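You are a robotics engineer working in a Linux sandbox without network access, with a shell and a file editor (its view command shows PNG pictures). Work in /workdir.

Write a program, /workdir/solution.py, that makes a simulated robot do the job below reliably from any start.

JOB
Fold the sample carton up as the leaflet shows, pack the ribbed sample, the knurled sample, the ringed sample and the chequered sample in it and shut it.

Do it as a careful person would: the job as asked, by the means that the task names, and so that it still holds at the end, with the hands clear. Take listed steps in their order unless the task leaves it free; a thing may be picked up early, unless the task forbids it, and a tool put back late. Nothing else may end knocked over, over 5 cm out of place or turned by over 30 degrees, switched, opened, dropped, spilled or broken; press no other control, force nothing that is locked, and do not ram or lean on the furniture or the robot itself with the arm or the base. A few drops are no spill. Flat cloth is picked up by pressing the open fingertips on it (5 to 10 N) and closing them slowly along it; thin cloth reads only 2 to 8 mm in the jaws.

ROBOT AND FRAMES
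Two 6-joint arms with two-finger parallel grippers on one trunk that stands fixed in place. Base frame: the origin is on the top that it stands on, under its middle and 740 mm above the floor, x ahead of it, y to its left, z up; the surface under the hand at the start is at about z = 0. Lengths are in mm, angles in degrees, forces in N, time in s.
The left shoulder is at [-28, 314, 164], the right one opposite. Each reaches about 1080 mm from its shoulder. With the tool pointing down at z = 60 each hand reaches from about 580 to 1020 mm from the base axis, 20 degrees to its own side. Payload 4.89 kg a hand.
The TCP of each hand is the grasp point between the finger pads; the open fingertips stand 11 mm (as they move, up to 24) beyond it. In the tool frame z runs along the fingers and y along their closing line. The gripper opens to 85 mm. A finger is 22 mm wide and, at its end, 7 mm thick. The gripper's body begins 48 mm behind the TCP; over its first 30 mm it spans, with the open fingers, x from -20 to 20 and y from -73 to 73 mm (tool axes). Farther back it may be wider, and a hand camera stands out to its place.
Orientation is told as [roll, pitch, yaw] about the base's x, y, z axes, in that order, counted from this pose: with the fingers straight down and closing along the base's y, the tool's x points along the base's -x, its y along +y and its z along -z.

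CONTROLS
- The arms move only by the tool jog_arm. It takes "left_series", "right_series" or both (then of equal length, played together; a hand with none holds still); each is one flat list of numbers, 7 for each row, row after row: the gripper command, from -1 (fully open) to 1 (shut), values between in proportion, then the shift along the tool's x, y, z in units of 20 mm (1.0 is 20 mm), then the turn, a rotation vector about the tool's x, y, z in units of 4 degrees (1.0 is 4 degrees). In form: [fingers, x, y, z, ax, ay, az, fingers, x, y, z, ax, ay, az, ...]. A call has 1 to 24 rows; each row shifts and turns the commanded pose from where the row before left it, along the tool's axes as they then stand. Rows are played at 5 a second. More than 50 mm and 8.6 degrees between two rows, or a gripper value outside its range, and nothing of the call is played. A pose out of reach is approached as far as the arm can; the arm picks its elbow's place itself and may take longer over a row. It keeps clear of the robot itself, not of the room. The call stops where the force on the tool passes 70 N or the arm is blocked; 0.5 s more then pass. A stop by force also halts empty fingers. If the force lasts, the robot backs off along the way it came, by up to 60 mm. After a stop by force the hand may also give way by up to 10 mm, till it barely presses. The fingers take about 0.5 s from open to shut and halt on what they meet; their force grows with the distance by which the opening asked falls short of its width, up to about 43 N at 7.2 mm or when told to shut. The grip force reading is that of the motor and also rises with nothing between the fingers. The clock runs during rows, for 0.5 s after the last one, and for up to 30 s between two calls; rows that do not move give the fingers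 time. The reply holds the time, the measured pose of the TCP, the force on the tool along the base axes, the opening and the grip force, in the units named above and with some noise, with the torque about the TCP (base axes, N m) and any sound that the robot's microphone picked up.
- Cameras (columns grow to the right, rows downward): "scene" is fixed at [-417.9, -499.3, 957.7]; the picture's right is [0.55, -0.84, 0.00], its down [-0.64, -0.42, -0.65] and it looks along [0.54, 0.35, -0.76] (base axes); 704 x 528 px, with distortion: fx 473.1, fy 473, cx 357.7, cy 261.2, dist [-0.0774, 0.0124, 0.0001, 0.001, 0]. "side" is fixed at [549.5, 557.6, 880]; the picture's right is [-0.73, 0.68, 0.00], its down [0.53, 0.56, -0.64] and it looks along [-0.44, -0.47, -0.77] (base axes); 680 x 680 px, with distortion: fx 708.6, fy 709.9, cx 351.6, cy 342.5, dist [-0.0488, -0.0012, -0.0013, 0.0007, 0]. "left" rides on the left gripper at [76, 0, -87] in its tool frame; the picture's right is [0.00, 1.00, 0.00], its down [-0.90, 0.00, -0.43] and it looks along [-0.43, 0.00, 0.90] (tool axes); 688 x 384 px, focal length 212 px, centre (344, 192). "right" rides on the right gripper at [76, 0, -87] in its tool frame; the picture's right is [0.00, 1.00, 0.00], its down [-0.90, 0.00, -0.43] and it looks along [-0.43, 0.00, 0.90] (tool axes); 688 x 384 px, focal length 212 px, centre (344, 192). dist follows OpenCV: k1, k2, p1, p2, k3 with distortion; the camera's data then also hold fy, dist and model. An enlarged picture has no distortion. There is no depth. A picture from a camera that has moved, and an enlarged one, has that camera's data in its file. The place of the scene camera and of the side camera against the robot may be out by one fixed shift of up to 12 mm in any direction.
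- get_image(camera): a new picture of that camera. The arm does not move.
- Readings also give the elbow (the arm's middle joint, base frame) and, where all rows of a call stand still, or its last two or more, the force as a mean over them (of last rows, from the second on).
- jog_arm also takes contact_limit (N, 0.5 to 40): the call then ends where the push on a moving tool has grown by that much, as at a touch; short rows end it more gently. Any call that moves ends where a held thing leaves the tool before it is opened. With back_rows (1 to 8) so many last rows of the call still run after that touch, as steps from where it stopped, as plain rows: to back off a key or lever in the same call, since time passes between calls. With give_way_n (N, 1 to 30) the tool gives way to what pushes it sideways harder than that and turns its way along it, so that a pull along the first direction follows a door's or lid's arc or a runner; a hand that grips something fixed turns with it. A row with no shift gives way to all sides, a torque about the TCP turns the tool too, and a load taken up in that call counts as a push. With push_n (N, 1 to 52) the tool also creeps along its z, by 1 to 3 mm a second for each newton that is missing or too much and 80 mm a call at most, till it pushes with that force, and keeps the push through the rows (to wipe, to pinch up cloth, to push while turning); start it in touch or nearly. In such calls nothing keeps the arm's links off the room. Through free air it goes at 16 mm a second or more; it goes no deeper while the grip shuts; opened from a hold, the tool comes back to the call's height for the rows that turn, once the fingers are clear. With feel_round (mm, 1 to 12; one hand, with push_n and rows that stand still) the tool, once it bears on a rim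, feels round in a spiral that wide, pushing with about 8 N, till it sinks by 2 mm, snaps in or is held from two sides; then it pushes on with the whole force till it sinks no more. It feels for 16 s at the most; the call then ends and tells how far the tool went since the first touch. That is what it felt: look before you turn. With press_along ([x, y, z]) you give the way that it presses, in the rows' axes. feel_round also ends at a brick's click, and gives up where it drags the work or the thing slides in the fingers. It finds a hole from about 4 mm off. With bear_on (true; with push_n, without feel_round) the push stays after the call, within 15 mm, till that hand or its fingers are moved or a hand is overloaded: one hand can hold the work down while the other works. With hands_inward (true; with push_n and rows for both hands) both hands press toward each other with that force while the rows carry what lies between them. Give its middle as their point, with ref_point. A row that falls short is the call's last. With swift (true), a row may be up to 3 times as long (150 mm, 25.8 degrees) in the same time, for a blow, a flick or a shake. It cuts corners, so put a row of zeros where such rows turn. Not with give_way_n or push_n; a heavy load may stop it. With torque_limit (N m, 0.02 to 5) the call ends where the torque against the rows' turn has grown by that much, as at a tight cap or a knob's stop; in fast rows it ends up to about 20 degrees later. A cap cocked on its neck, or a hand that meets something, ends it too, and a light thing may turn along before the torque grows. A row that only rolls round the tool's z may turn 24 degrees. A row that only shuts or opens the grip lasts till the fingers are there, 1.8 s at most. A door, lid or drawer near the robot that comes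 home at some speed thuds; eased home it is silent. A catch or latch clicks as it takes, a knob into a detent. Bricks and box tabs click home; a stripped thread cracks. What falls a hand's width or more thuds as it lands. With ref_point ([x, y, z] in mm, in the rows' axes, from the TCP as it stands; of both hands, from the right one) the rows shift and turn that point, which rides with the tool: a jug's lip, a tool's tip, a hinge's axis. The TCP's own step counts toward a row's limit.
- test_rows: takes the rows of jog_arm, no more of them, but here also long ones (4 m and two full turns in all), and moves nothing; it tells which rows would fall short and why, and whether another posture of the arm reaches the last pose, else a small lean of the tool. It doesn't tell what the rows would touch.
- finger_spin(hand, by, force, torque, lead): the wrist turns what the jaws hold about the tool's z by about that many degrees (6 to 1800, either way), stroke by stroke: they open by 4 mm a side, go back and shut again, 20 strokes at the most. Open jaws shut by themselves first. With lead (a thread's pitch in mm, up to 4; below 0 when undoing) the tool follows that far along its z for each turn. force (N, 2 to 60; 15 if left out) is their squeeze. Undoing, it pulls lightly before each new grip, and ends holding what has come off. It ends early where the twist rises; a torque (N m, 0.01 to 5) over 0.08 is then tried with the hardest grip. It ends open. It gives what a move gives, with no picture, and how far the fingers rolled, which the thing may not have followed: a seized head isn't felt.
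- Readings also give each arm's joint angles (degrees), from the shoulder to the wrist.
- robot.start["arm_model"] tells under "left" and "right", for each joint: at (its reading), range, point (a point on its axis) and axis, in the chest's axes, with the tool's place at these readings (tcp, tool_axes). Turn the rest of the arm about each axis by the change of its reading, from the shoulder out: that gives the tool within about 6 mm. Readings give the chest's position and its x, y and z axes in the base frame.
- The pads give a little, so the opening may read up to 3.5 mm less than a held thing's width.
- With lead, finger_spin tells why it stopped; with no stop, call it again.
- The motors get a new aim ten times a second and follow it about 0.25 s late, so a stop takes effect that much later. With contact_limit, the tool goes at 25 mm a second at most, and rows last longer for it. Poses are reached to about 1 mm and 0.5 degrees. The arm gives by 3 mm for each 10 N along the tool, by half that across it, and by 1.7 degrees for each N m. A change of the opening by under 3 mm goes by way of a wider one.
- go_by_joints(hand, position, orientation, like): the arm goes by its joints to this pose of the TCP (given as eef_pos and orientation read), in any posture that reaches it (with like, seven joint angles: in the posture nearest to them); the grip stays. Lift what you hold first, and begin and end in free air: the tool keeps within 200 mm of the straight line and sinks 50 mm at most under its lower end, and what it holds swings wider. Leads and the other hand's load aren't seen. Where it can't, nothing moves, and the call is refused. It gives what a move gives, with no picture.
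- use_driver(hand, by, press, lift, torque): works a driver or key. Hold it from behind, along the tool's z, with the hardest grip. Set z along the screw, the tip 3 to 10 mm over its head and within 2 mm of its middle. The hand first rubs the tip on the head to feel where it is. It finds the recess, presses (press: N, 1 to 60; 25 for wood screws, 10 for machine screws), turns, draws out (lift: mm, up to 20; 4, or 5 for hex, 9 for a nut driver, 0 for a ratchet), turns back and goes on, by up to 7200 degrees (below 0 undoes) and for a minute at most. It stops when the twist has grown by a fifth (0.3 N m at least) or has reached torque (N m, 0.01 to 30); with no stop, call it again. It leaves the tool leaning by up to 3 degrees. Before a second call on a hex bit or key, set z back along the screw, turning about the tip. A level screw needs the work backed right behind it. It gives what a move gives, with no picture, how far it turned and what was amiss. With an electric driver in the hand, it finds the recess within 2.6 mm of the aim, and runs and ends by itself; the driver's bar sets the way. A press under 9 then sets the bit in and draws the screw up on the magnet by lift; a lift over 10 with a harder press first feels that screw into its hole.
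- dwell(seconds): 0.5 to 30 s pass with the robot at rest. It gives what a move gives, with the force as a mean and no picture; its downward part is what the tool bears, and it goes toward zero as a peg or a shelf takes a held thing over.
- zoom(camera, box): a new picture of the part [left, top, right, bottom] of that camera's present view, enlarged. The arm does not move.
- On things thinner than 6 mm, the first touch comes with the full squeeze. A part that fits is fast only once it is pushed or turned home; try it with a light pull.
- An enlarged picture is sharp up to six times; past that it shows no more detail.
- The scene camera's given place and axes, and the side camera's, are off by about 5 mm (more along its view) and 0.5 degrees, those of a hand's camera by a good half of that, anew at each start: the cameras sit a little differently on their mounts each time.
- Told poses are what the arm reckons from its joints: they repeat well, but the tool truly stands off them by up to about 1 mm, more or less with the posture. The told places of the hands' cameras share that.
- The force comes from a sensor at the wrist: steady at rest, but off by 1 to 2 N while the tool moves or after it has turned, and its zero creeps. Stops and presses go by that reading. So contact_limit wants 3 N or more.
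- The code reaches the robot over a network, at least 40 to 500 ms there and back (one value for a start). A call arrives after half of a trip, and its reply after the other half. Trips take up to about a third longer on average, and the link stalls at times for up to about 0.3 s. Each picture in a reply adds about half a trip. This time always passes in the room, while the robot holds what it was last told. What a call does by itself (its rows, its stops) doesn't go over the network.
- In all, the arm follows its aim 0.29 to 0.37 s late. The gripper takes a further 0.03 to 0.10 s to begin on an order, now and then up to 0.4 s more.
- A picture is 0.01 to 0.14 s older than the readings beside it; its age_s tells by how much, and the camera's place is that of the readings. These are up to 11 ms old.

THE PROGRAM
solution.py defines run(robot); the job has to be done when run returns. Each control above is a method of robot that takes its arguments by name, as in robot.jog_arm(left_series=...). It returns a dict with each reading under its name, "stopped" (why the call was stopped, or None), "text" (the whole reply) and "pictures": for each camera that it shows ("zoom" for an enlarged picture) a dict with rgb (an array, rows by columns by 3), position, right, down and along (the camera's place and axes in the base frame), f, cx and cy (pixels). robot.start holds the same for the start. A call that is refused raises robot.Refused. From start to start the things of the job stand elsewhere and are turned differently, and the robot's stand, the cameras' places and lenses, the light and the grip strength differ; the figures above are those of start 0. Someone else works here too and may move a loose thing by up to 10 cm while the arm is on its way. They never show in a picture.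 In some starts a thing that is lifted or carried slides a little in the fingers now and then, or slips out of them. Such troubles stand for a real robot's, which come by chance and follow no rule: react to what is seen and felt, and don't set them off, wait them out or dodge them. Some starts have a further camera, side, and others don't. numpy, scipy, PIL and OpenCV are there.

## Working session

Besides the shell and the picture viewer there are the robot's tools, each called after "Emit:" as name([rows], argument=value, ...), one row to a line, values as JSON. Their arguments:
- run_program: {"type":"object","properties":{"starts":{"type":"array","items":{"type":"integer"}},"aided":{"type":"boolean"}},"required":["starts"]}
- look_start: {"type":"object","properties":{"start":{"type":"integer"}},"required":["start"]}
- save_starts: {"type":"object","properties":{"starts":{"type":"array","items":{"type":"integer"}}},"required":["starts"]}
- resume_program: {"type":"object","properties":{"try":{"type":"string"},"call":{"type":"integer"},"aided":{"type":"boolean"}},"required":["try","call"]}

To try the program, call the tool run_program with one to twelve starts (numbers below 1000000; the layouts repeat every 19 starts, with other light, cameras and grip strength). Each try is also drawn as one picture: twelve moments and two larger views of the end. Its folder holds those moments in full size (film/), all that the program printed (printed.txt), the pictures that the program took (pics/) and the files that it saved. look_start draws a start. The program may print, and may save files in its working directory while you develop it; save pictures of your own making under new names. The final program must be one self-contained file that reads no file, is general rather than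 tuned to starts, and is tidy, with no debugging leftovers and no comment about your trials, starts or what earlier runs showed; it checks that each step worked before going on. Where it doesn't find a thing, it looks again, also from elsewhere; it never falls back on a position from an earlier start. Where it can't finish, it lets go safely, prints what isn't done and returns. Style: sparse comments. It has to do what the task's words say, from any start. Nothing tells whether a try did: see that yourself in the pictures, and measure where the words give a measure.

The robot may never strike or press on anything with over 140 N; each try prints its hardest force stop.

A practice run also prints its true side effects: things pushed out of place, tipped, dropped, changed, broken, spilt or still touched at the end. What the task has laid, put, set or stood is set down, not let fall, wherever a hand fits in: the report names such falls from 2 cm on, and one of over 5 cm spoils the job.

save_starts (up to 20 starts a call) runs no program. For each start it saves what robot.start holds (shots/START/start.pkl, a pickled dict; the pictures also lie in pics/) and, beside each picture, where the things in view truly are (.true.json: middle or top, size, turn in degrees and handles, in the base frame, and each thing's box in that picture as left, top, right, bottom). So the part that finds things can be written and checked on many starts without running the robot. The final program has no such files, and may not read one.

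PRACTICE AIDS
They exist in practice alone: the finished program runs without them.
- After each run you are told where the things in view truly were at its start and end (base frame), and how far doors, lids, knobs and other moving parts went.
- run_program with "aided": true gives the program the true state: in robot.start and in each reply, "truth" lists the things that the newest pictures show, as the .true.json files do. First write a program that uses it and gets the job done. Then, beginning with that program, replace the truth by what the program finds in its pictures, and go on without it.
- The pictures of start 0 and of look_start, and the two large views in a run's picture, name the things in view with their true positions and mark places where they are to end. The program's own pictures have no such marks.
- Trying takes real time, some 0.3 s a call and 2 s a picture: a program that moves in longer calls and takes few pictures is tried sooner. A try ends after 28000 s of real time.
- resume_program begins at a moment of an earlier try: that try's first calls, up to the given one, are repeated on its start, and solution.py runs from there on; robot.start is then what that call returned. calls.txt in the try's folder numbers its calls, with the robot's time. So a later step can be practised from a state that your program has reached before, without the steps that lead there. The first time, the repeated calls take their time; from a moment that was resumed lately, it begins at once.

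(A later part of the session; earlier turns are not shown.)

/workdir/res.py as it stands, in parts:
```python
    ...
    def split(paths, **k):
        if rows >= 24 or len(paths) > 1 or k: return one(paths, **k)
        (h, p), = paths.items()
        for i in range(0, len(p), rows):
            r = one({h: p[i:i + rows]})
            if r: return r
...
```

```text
truly, at the start (base frame, mm): sample carton middle [210.0, 164.0, 2.0], turned 179.0 degrees; ribbed sample middle [204.0, -254.0, 16.0], turned -108.0 degrees; sample carton inside top [210.0, 162.0, 3.0], turned 179.0 degrees; knurled sample middle [275.0, -280.0, 16.0], turned -113.0 degrees; ringed sample middle [347.0, -307.0, 16.0], turned -109.0 degrees; chequered sample middle [418.0, -334.0, 16.0], turned -112.0 degrees; sample carton leaflet middle [453.0, 102.0, 133.0], turned -86.0 degrees; sample board middle [309.0, -293.0, 4.0], turned -111.0 degrees; sample carton left back ear middle [315.0, 51.0, 2.0], turned to 0.0 degrees (shut 90.0, open 0.0); sample carton left lid wing middle [303.0, -60.0, 2.0], turned to 0.0 degrees (shut 90.0, open 0.0); sample carton left side middle [317.0, 162.0, 2.0], turned to -0.0 degrees (shut 90.0, open 0.0)
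truly, at the end (base frame, mm): sample carton middle [132.0, 106.0, 2.0], turned -149.0 degrees; ribbed sample middle [99.0, 76.0, 12.0], turned -58.0 degrees; sample carton inside top [133.0, 105.0, 3.0], turned -149.0 degrees; knurled sample middle [162.0, 127.0, 12.0], turned -58.0 degrees; ringed sample middle [168.0, 67.0, 12.0], turned -58.0 degrees; chequered sample middle [100.0, 139.0, 12.0], turned -58.0 degrees; sample carton left side middle [202.0, 149.0, 27.0], turned to 89.5 degrees (shut 90.0, open 0.0); sample carton left lid wing middle [200.0, 143.0, 30.0], turned to 90.6 degrees (shut 90.0, open 0.0); sample carton left front ear middle [133.0, 205.0, 27.0], turned to 89.6 degrees (shut 90.0, open 0.0); sample carton wall top middle [89.0, 178.0, 53.0], turned to 88.6 degrees (shut 90.0, open 0.0); sample carton lid middle [136.0, 100.0, 50.0], turned to 93.9 degrees (shut 90.0, open 0.0); sample carton lid flap middle [93.0, 171.0, 27.0], turned to 85.8 degrees (shut 90.0, open 0.0); sample carton inner wall middle [91.0, 174.0, 28.0], turned to 90.6 degrees (shut 90.0, open 0.0); sample carton front wall middle [87.0, 180.0, 27.0], turned to 89.4 degrees (shut 90.0, open 0.0); sample carton left back ear middle [221.0, 63.0, 27.0], turned to 89.4 degrees (shut 90.0, open 0.0); sample carton leaflet middle [453.0, 102.0, 133.0], turned -86.0 degrees
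truly, parts that move: sample carton left back ear turns from 90 (shut) to 0 (open) degrees: 0 at the start, -27.9 to 155.3 on the way, 89.4 at the end; sample carton left lid wing turns from 90 (shut) to 0 (open) degrees: 0 at the start, 0 to 156.6 on the way, 90.6 at the end; sample carton left side turns from 90 (shut) to 0 (open) degrees: -0 at the start, -0 to 146.8 on the way, 89.5 at the end; sample carton front wall turns from 90 (shut) to 0 (open) degrees: -0 at the start, -0.6 to 90.5 on the way, 89.4 at the end; sample carton lid flap turns from 90 (shut) to 0 (open) degrees: 0 at the start, 0 to 100.4 on the way, 85.8 at the end; sample carton wall top turns from 90 (shut) to 0 (open) degrees: -0 at the start, -0.9 to 90.5 on the way, 88.6 at the end; sample carton right side turns from 90 (shut) to 0 (open) degrees: -0 at the start, -0 to 147.6 on the way, 89.2 at the end; sample carton right front ear turns from 90 (shut) to 0 (open) degrees: -0 at the start, -31.5 to 156.2 on the way, 89.6 at the end

start 102: the program ran to its end; ended at 1125 s after 541 calls; force stops 0; side effects: none; picture: runs/065_start102/film.png
truly, at the start (base frame, mm): sample carton middle [47.0, 225.0, 2.0], turned 151.0 degrees; ribbed sample middle [242.0, -308.0, 16.0], turned 84.0 degrees; sample carton inside top [46.0, 223.0, 3.0], turned 151.0 degrees; knurled sample middle [167.0, -296.0, 16.0], turned 79.0 degrees; ringed sample middle [92.0, -284.0, 16.0], turned 83.0 degrees; chequered sample middle [17.0, -273.0, 16.0], turned 79.0 degrees; sample carton leaflet middle [385.0, 34.0, 133.0], turned -100.0 degrees; sample carton left back ear middle [86.0, 75.0, 2.0], turned to 0.0 degrees (shut 90.0, open 0.0); sample carton left side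 middle [140.0, 173.0, 2.0], turned to -0.0 degrees (shut 90.0, open 0.0)
truly, at the end (base frame, mm): sample carton middle [180.0, 146.0, 2.0], turned 78.0 degrees; ribbed sample middle [171.0, 105.0, 12.0], turned 78.0 degrees; sample carton inside top [178.0, 146.0, 3.0], turned 78.0 degrees; knurled sample middle [179.0, 191.0, 12.0], turned -102.0 degrees; ringed sample middle [92.0, -284.0, 16.0], turned 83.0 degrees; chequered sample middle [17.0, -273.0, 16.0], turned 79.0 degrees; sample carton left lid wing middle [-17.0, 111.0, 98.0], turned to 93.1 degrees (shut 90.0, open 0.0); sample carton lid flap middle [-74.0, 202.0, 148.0], turned to 54.8 degrees (shut 90.0, open 0.0); sample carton lid middle [-10.0, 187.0, 80.0], turned to -0.8 degrees (shut 90.0, open 0.0); sample carton right lid wing middle [15.0, 261.0, 98.0], turned to 89.7 degrees (shut 90.0, open 0.0); sample carton left back ear middle [85.0, 112.0, 27.0], turned to 86.4 degrees (shut 90.0, open 0.0); sample carton back wall middle [75.0, 169.0, 17.0], turned to 36.5 degrees (shut 90.0, open 0.0); sample carton left side middle [162.0, 66.0, 27.0], turned to 89.7 degrees (shut 90.0, open 0.0); sample carton right back ear middle [108.0, 216.0, 27.0], turned to 85.8 degrees (shut 90.0, open 0.0); sample carton right side middle [197.0, 225.0, 27.0], turned to 89.9 degrees (shut 90.0, open 0.0); sample carton wall top middle [261.0, 128.0, 53.0], turned to 85.9 degrees (shut 90.0, open 0.0)
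truly, parts that move: sample carton left back ear turns from 90 (shut) to 0 (open) degrees: 0 at the start, -27.9 to 156.3 on the way, 86.4 at the end; sample carton left side turns from 90 (shut) to 0 (open) degrees: -0 at the start, -0 to 146.7 on the way, 89.7 at the end; sample carton left front ear turns from 90 (shut) to 0 (open) degrees: -0 at the start, -27.9 to 155.6 on the way, 89.6 at the end; sample carton front wall turns from 90 (shut) to 0 (open) degrees: -0 at the start, -1.9 to 90.5 on the way, 89.5 at the end; sample carton back wall turns from 90 (shut) to 0 (open) degrees: -0 at the start, -3.1 to 36.9 on the way, 36.5 at the end; sample carton right side turns from 90 (shut) to 0 (open) degrees: 0 at the start, 0 to 146.6 on the way, 89.9 at the end; sample carton right back ear turns from 90 (shut) to 0 (open) degrees: 0 at the start, -27.9 to 155.7 on the way, 85.8 at the end; sample carton left lid wing turns from 90 (shut) to 0 (open) degrees: 0 at the start, 0 to 156.6 on the way, 93.1 at the end
Trying again: stopped in row 1 (right hand): the held thing left the tool; the commanded pose is now the measured one
Trying again: there is no clear way for the arms
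Trying again: there is no clear way for the arms
Trying again: there is no clear way for the arms
Trying again: there is no clear way for the arms
Trying again: there is no clear way for the arms
Trying again: there is no clear way for the arms
Trying again: there is no clear way for the arms
Trying again: there is no clear way for the arms
Trying again: there is no clear way for the arms
Trying again: there is no clear way for the arms
Trying again: there is no clear way for the arms
Trying again: there is no clear way for the arms
Trying again: there is no clear way for the arms
Not done: pack the samples; shut the lid. Reason: not all samples are in the carton.
```

```bash
cd /workdir && ls runs/065_start91 runs/065_start91/film && ls runs/065_start91/pics | wc -l && head -5 runs/065_start91/calls.txt && tail -5 runs/065_start91/calls.txt
```

```text
runs/065_start91:
calls.txt
film
film.png
pics
printed.txt
solution.py

runs/065_start91/film:
00_0s.png
01_43s.png
02_99s.png
03_153s.png
04_224s.png
05_346s.png
06_488s.png
07_750s.png
08_887s.png
09_1037s.png
10_1284s.png
11_1467s.png
240
1 1.2 s jog_arm
2 1.2 s test_rows
3 4.6 s jog_arm
4 4.7 s get_image
5 4.8 s get_image
697 1453.6 s get_image
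698 1456.9 s test_rows
699 1462.4 s jog_arm
700 1466.6 s jog_arm
701 1466.7 s zoom
```

View /workdir/runs/065_start91/film.png

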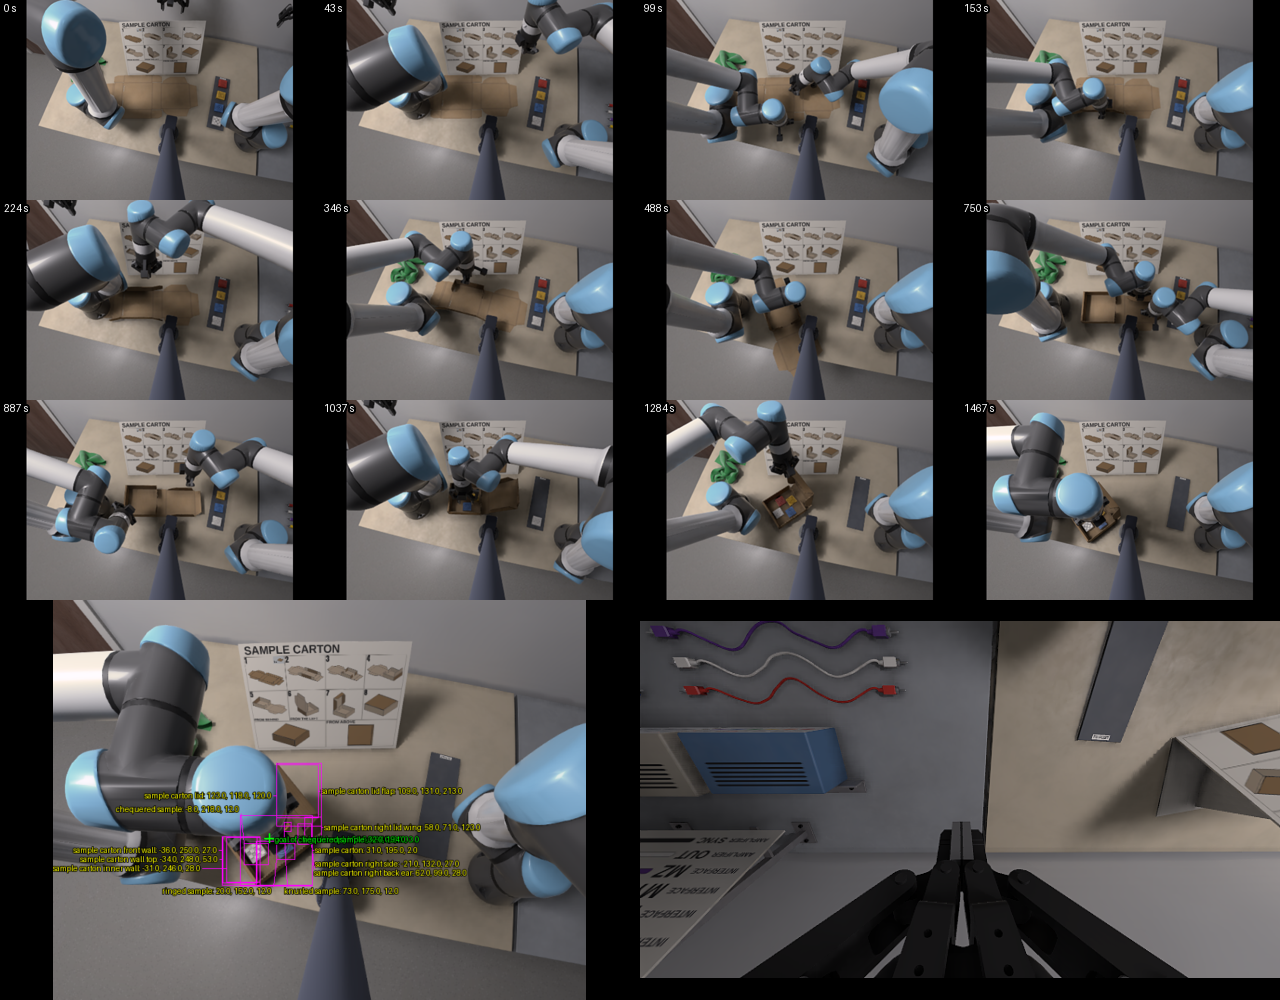

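```bash
cd /workdir && ls runs/065_start91/pics | grep -v json | tail -50 | tr '\n' ' '; echo; sed -n 555,701p runs/065_start91/calls.txt | awk '{printf "%s:%s:%s ", $1,$2,substr($4,1,4)}'; cat pk.py | head -20; ls *.py
```

```text
478_zoom.png 483_left.png 490_left.png 497_zoom.png 500_right.png 507_right.png 515_zoom.png 519_left.png 527_zoom.png 531_right.png 538_right.png 547_zoom.png 550_left.png 558_zoom.png 562_right.png 570_right.png 579_zoom.png 583_left.png 591_zoom.png 594_right.png 595_left.png 616_zoom.png 619_zoom.png 622_right.png 623_left.png 643_zoom.png 644_left.png 647_zoom.png 650_right.png 651_left.png 670_zoom.png 671_left.png 674_zoom.png 677_left.png 685_zoom.png 688_right.png 689_left.png 695_zoom.png 698_right.png 699_left.png 718_zoom.png 719_left.png 722_zoom.png 725_left.png 733_zoom.png 736_right.png 737_left.png 756_zoom.png 757_left.png 761_zoom.png 
555:1165.4:jog_ 556:1167.8:jog_ 557:1168.0:test 558:1174.2:jog_ 559:1176.0:jog_ 560:1176.1:zoom 561:1179.8:test 562:1184.0:jog_ 563:1184.0:zoom 564:1185.1:test 565:1190.0:jog_ 566:1190.1:get_ 567:1190.2:get_ 568:1191.6:jog_ 569:1193.6:jog_ 570:1193.7:test 571:1196.0:jog_ 572:1201.6:jog_ 573:1202.9:jog_ 574:1203.1:test 575:1205.9:jog_ 576:1208.0:jog_ 577:1211.4:jog_ 578:1213.5:jog_ 579:1214.9:jog_ 580:1216.8:jog_ 581:1218.2:jog_ 582:1220.1:jog_ 583:1220.3:test 584:1225.8:jog_ 585:1227.6:jog_ 586:1227.7:zoom 587:1231.0:get_ 588:1235.5:test 589:1237.3:jog_ 590:1237.4:zoom 591:1242.7:test 592:1248.0:jog_ 593:1248.1:get_ 594:1248.2:get_ 595:1249.5:jog_ 596:1251.5:jog_ 597:1251.6:test 598:1253.9:jog_ 599:1259.5:jog_ 600:1260.8:jog_ 601:1260.9:test 602:1263.9:jog_ 603:1266.0:jog_ 604:1269.4:jog_ 605:1271.5:jog_ 606:1272.9:jog_ 607:1274.8:jog_ 608:1277.2:jog_ 609:1277.3:test 610:1283.5:jog_ 611:1284.9:jog_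 612:1285.0:zoom 613:1287.5:get_ 614:1291.1:test 615:1293.0:jog_ 616:1293.1:zoom 617:1297.5:test 618:1300.0:jog_ 619:1300.1:get_ 620:1301.4:jog_ 621:1303.3:jog_ 622:1304.7:jog_ 623:1306.2:jog_ 624:1307.8:jog_ 625:1307.9:test 626:1310.5:jog_ 627:1310.6:zoom 628:1314.5:test 629:1319.8:jog_ 630:1319.9:get_ 631:1320.0:get_ 632:1322.0:jog_ 633:1323.7:jog_ 634:1323.9:test 635:1329.4:jog_ 636:1330.4:jog_ 637:1330.5:zoom 638:1334.5:test 639:1339.8:jog_ 640:1339.9:get_ 641:1340.0:get_ 642:1341.4:jog_ 643:1343.3:jog_ 644:1343.4:test 645:1345.7:jog_ 646:1351.3:jog_ 647:1352.6:jog_ 648:1352.7:test 649:1354.9:jog_ 650:1357.0:jog_ 651:1360.4:jog_ 652:1362.5:jog_ 653:1363.9:jog_ 654:1365.8:jog_ 655:1368.2:jog_ 656:1368.3:test 657:1373.9:jog_ 658:1375.7:jog_ 659:1375.7:zoom 660:1378.8:get_ 661:1382.2:test 662:1384.2:jog_ 663:1384.3:zoom 664:1388.7:test 665:1391.5:jog_ 666:1391.6:get_ 667:1392.9:jog_ 668:1394.8:jog_ 669:1396.2:jog_ 670:1398.5:jog_ 671:1400.1:jog_ 672:1400.2:test 673:1403.0:jog_ 674:1403.0:zoom 675:1407.3:test 676:1412.7:jog_ 677:1412.7:get_ 678:1412.9:get_ 679:1414.2:jog_ 680:1416.1:jog_ 681:1416.2:test 682:1418.6:jog_ 683:1424.8:jog_ 684:1426.2:jog_ 685:1426.4:test 686:1428.5:jog_ 687:1430.7:jog_ 688:1434.0:jog_ 689:1436.2:jog_ 690:1437.5:jog_ 691:1439.5:jog_ 692:1441.8:jog_ 693:1442.0:test 694:1448.2:jog_ 695:1450.4:jog_ 696:1450.5:zoom 697:1453.6:get_ 698:1456.9:test 699:1462.4:jog_ 700:1466.6:jog_ 701:1466.7:zoom import sys,pickle,cv2,numpy as np,os
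# pk.py cols W pickle[:view] ... -> tmp/v.png
cols,W=int(sys.argv[1]),int(sys.argv[2]); g=[]
for f in sys.argv[3:]:
    f,_,k=f.partition(':'); d=pickle.load(open(f,'rb'))
    for v in (d['views'] if not k else [d['views'][int(k)]]):
        im=cv2.resize(v['picture']['rgb'][:,:,::-1],(W,W*384//688),interpolation=cv2.INTER_AREA)
        cv2.putText(im,f.split('start')[-1][:-4],(4,14),0,.45,(0,255,255),1,cv2.LINE_AA); g.append(im)
g+=[0*g[0]]*(-len(g)%cols)
cv2.imwrite('/workdir/tmp/v.png',np.vstack([np.hstack(g[i:i+cols]) for i in range(0,len(g),cols)]))
act.py
aid.py
chk.py
chk2.py
core.py
dbg.py
dry.py
e.py
job.py
kin.py
layouts.py
lib0.py
mkres.py
model.py
mont.py
ops.py
pk.py
plan.py
probe.py
res.py
res_tab.py
see.py
solution.py
vis.py
vt.py
```

View /workdir/runs/065_start100/film.png

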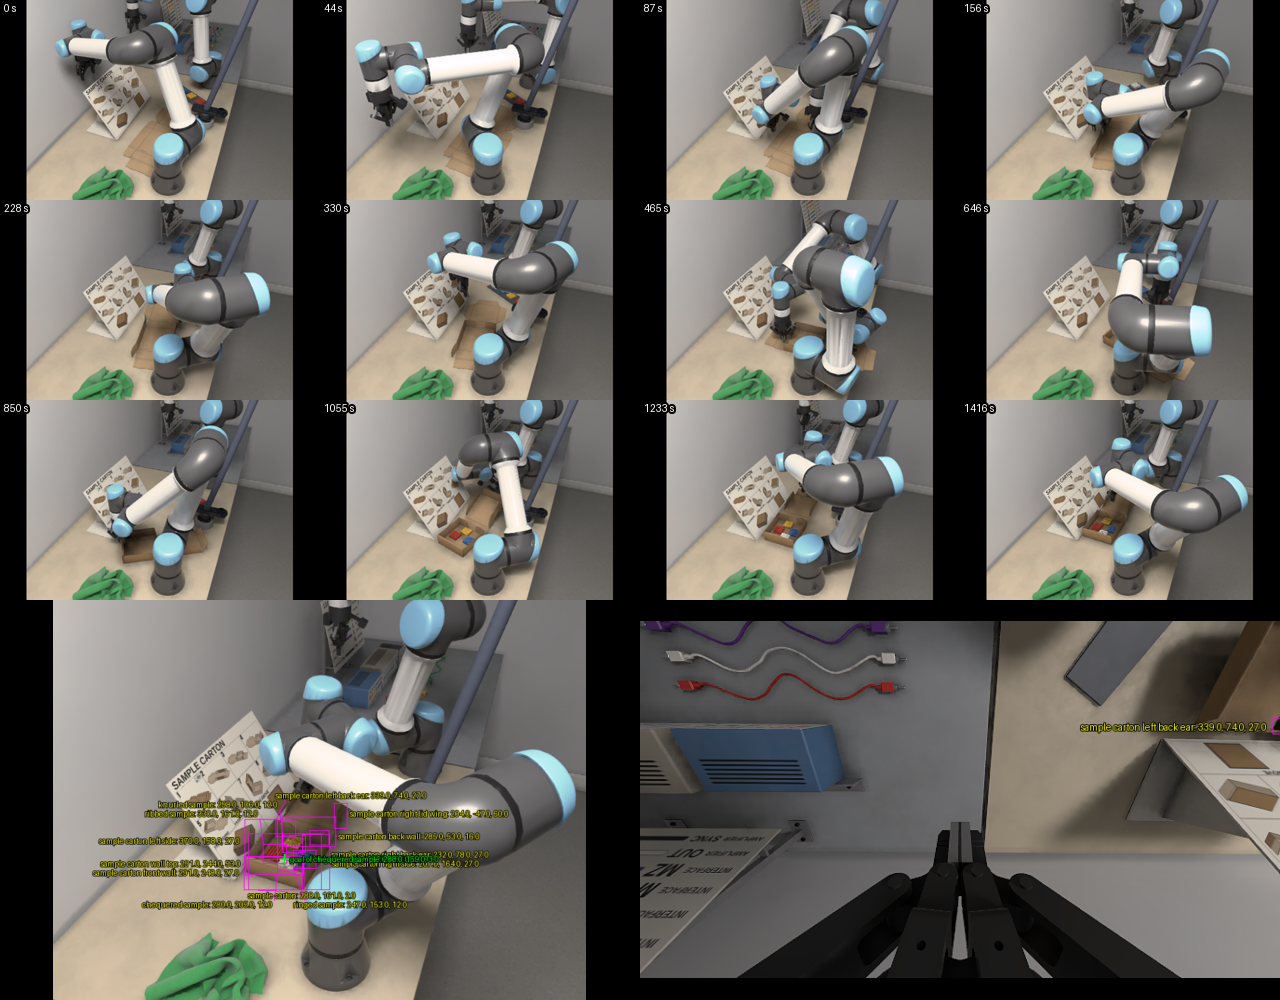

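View /workdir/runs/065_start102/film.png

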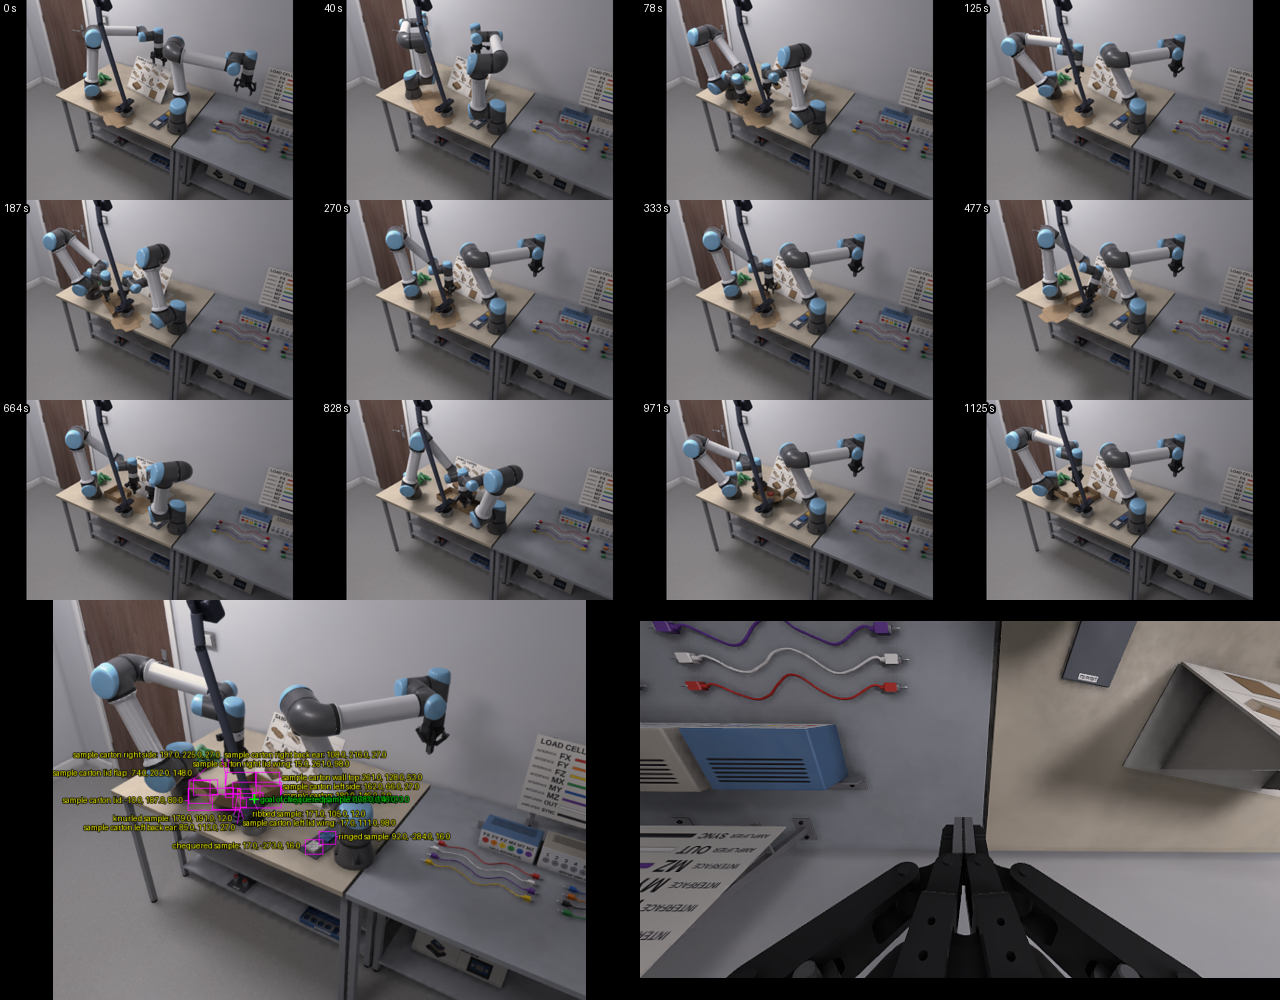

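```bash
cd /workdir && cat > pm.py <<'E'
import sys,cv2,numpy as np,glob,os
# pm.py run cols W from to [kind] -> tmp/v.png
run,cols,W,a,b=sys.argv[1],*map(int,sys.argv[2:6]); kind=sys.argv[6] if len(sys.argv)>6 else ''
g=[]
for f in sorted(glob.glob('/workdir/runs/%s/pics/*%s.png'%(run,kind))):
    n=int(os.path.basename(f).split('_')[0])
    if a<=n<=b:
        im=cv2.imread(f); im=cv2.resize(im,(W,W*384//688),interpolation=cv2.INTER_AREA)
        cv2.putText(im,os.path.basename(f)[:-4],(4,14),0,.5,(0,255,255),1,cv2.LINE_AA); g.append(im)
g+=[0*g[0]]*(-len(g)%cols)
cv2.imwrite('/workdir/tmp/v.png',np.vstack([np.hstack(g[i:i+cols]) for i in range(0,len(g),cols)]))
E
python3 pm.py 065_start91 4 400 579 761 zoom; cp tmp/v.png tmp/v91.png; ls runs/065_start100/pics | grep -v json | tail -52 | tr '\n' ' '; cat runs/065_start91/pics/591_zoom.json; grep -A8 "> raise_lid" runs/064_start79/log.txt | cut -c1-150
```

```text
312_left.png 320_zoom.png 325_left.png 326_right.png 346_zoom.png 350_right.png 351_left.png 369_zoom.png 373_left.png 374_right.png 393_zoom.png 396_left.png 405_zoom.png 409_right.png 410_left.png 425_zoom.png 429_left.png 437_left.png 445_zoom.png 449_right.png 456_right.png 464_zoom.png 469_right.png 477_right.png 485_zoom.png 489_left.png 498_left.png 505_zoom.png 508_left.png 516_zoom.png 519_right.png 520_left.png 531_zoom.png 532_right.png 535_zoom.png 538_right.png 539_left.png 555_zoom.png 559_right.png 560_left.png 575_zoom.png 579_left.png 588_zoom.png 591_right.png 592_left.png 611_zoom.png 614_right.png 615_left.png 632_zoom.png 637_right.png 638_left.png 656_zoom.png {"position": [187.2, 54.3, 331.0], "right": [0.632, -0.7749, -0.0033], "down": [-0.746, -0.6096, 0.268], "along": [-0.2097, -0.167, -0.9634], "f": 317.1, "cx": 252.9, "cy": 286.9,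 "age_s": 0.051}  > raise_lid right {'left': ([-55.0, 83.0, 61.0], [0.7, 0.0, -0.7]), 'right': ([74.0, -240.0, 65.0], [0.0, 0.0, -1.0])}
    ~ 382 l [-55, 83, 61] F[-1, 3, 19] w0.0 r [75, -240, 25] F[0, 0, 0] w30.0   
    ~ 383 l [-55, 83, 61] F[-1, 3, 19] w0.0 r [75, -240, 25] F[1, -2, 0] w2.8   
    ~ 384 l [-55, 83, 61] F[-1, 4, 19] w0.0 r [75, -58, 147] F[7, -3, 2] w3.2  lid=2 
    ~ 386 l [-55, 83, 61] F[-2, 2, 21] w0.0 r [74, -139, 184] F[0, -1, -1] w30.0   
[391 t821] look l 0.98 [137.8 168.9  13.6] moved [-2. -0. -1.] err [-0.2  1.9 -0.4] bw=36/38 lid=1/-1 Fmax 8 cpu 3
  > pack_sample ribbed {'left': ([56.0, -82.0, 208.0], [-0.2, -0.0, -1.0]), 'right': ([90.0, -751.0, 310.0], [-0.0, 0.0, -1.0])}
[391 t821] plan ribbed right [157.8 148.9  13.6] [ 0.  -0.5 -0.9] legs 2 cpu 11
    ~ 393 l [-83, -32, 90] F[2, -4, -2] w36.0 r [88, -751, 310] F[3, -1, 1] w0.0   
```

View /workdir/tmp/v91.png

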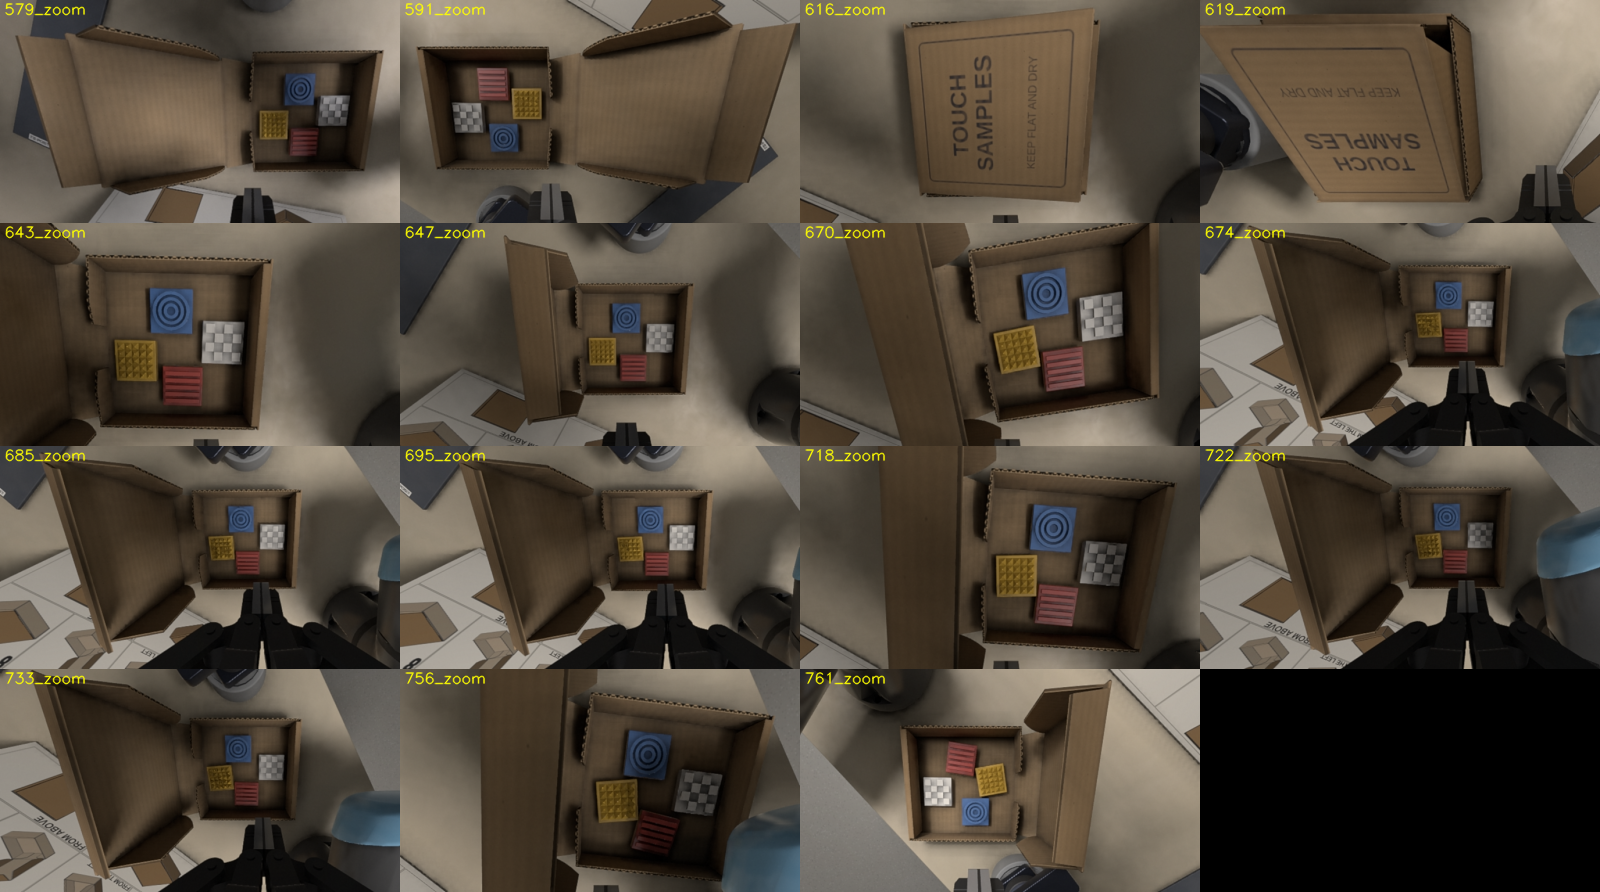

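```bash
cd /workdir && python3 pm.py 065_start100 4 400 390 660 zoom; cat mkres.py res.py; head -c 600 res_tab.py
```

```text
import sys,pickle,re,glob,os
# mkres.py run start lookcall step  -> adds state to res_tab.py ; resume at lookcall-1
run,start,call,step=sys.argv[1:5]; call=int(call); D=f'runs/{run}_start{start}'
d=pickle.load(open(f'{D}/d{call:03d}_look.pkl','rb'))
t=[l.split()[1] for l in open(D+'/calls.txt') if l.split()[0]==str(call-1)][0]
extra=sys.argv[5] if len(sys.argv)>5 else '{}'
row=(int(start)%19,d['place'].tolist(),{**d['folds'],**eval(extra)},{k:v.tolist() for k,v in d['samples'].items()},int(step),f'{run}_start{start} call {call-1}')
open('res_tab.py','a').write(f'RES[{t}] = {row}\n'); print(row[-1],t,row[2])

def resumed(robot):
    lay, place, folds, samples, step, _ = RES[min(RES, key=lambda t: abs(t - robot.start['time_s']))]
    b = Job(Spy(robot)); b.blocks = LAYS[lay][1]; b.place = V(*place); b.shape = Shape(folds); b.samples = {k: V(*v) for k, v in samples.items()}
    for h in SIDE:
        if b.width(h) < 3.5: b.at[h] = b.read(h, 0.)
        if h not in robot.start['pictures']: robot.start['pictures'][h] = dict(f=212.2, cx=344., cy=192., rgb=np.zeros((384, 688, 3)))
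    p = pl(robot.start)
    if p is not None: b.place = p
    return b, step
def trace(b, keys='fw wt iw', rows=24):
    """logs after every call; rows < 24 splits the paths"""
    play = b.play
    def one(paths, **k):
        r = play(paths, **k); a = ' '.join(x for x in angles(b.last).split() if x.split('=')[0] in keys.split()); p = pl(b.last)
        builtins.print(b.robot.n, *['%s %s F%s w%.1f' % (h[0], to_carton(b.place, b.read(h).tip[0]), (rv(Z, -b.place[2]) @ b.force(h)).round().astype(int), b.width(h)) for h in paths],
                       '' if p is None or abs(p - b.place).max() < 2 else 'MOVED %s' % to_carton((0, 0, b.place[2]), p - b.place), a, b.last.get('heard') or '', (r or '')[:60])
        return r
    def split(paths, **k):
        if rows >= 24 or len(paths) > 1 or k: return one(paths, **k)
        (h, p), = paths.items()
        for i in range(0, len(p), rows):
            r = one({h: p[i:i + rows]})
            if r: return r
    b.play = split
def untrace(b): del b.play
RES = {}
RES[509.5] = (7, [41.0, 165.0, -92.0], {('side', 1): 87.5, ('ear', 1, 1): 85.0, ('ear', 1, -1): 82.9, ('side', -1): 87.6, ('ear', -1, -1): 82.7, ('ear', -1, 1): 86.1, 'front': 16.2, 'top': 7, 'inner': 7}, {'ribbed': [242.0, -308.0, 84.0, 7.0], 'knurled': [167.0, -296.0, 79.0, 7.0], 'ringed': [92.0, -284.0, 83.0, 7.0], 'chequered': [17.0, -273.0, 79.0, 7.0]}, 4, '053_start26 call 192')
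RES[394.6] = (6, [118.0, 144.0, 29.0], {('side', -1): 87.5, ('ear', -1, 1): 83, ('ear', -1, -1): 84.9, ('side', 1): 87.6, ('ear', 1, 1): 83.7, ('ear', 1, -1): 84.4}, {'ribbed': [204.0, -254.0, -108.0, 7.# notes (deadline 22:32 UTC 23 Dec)
```

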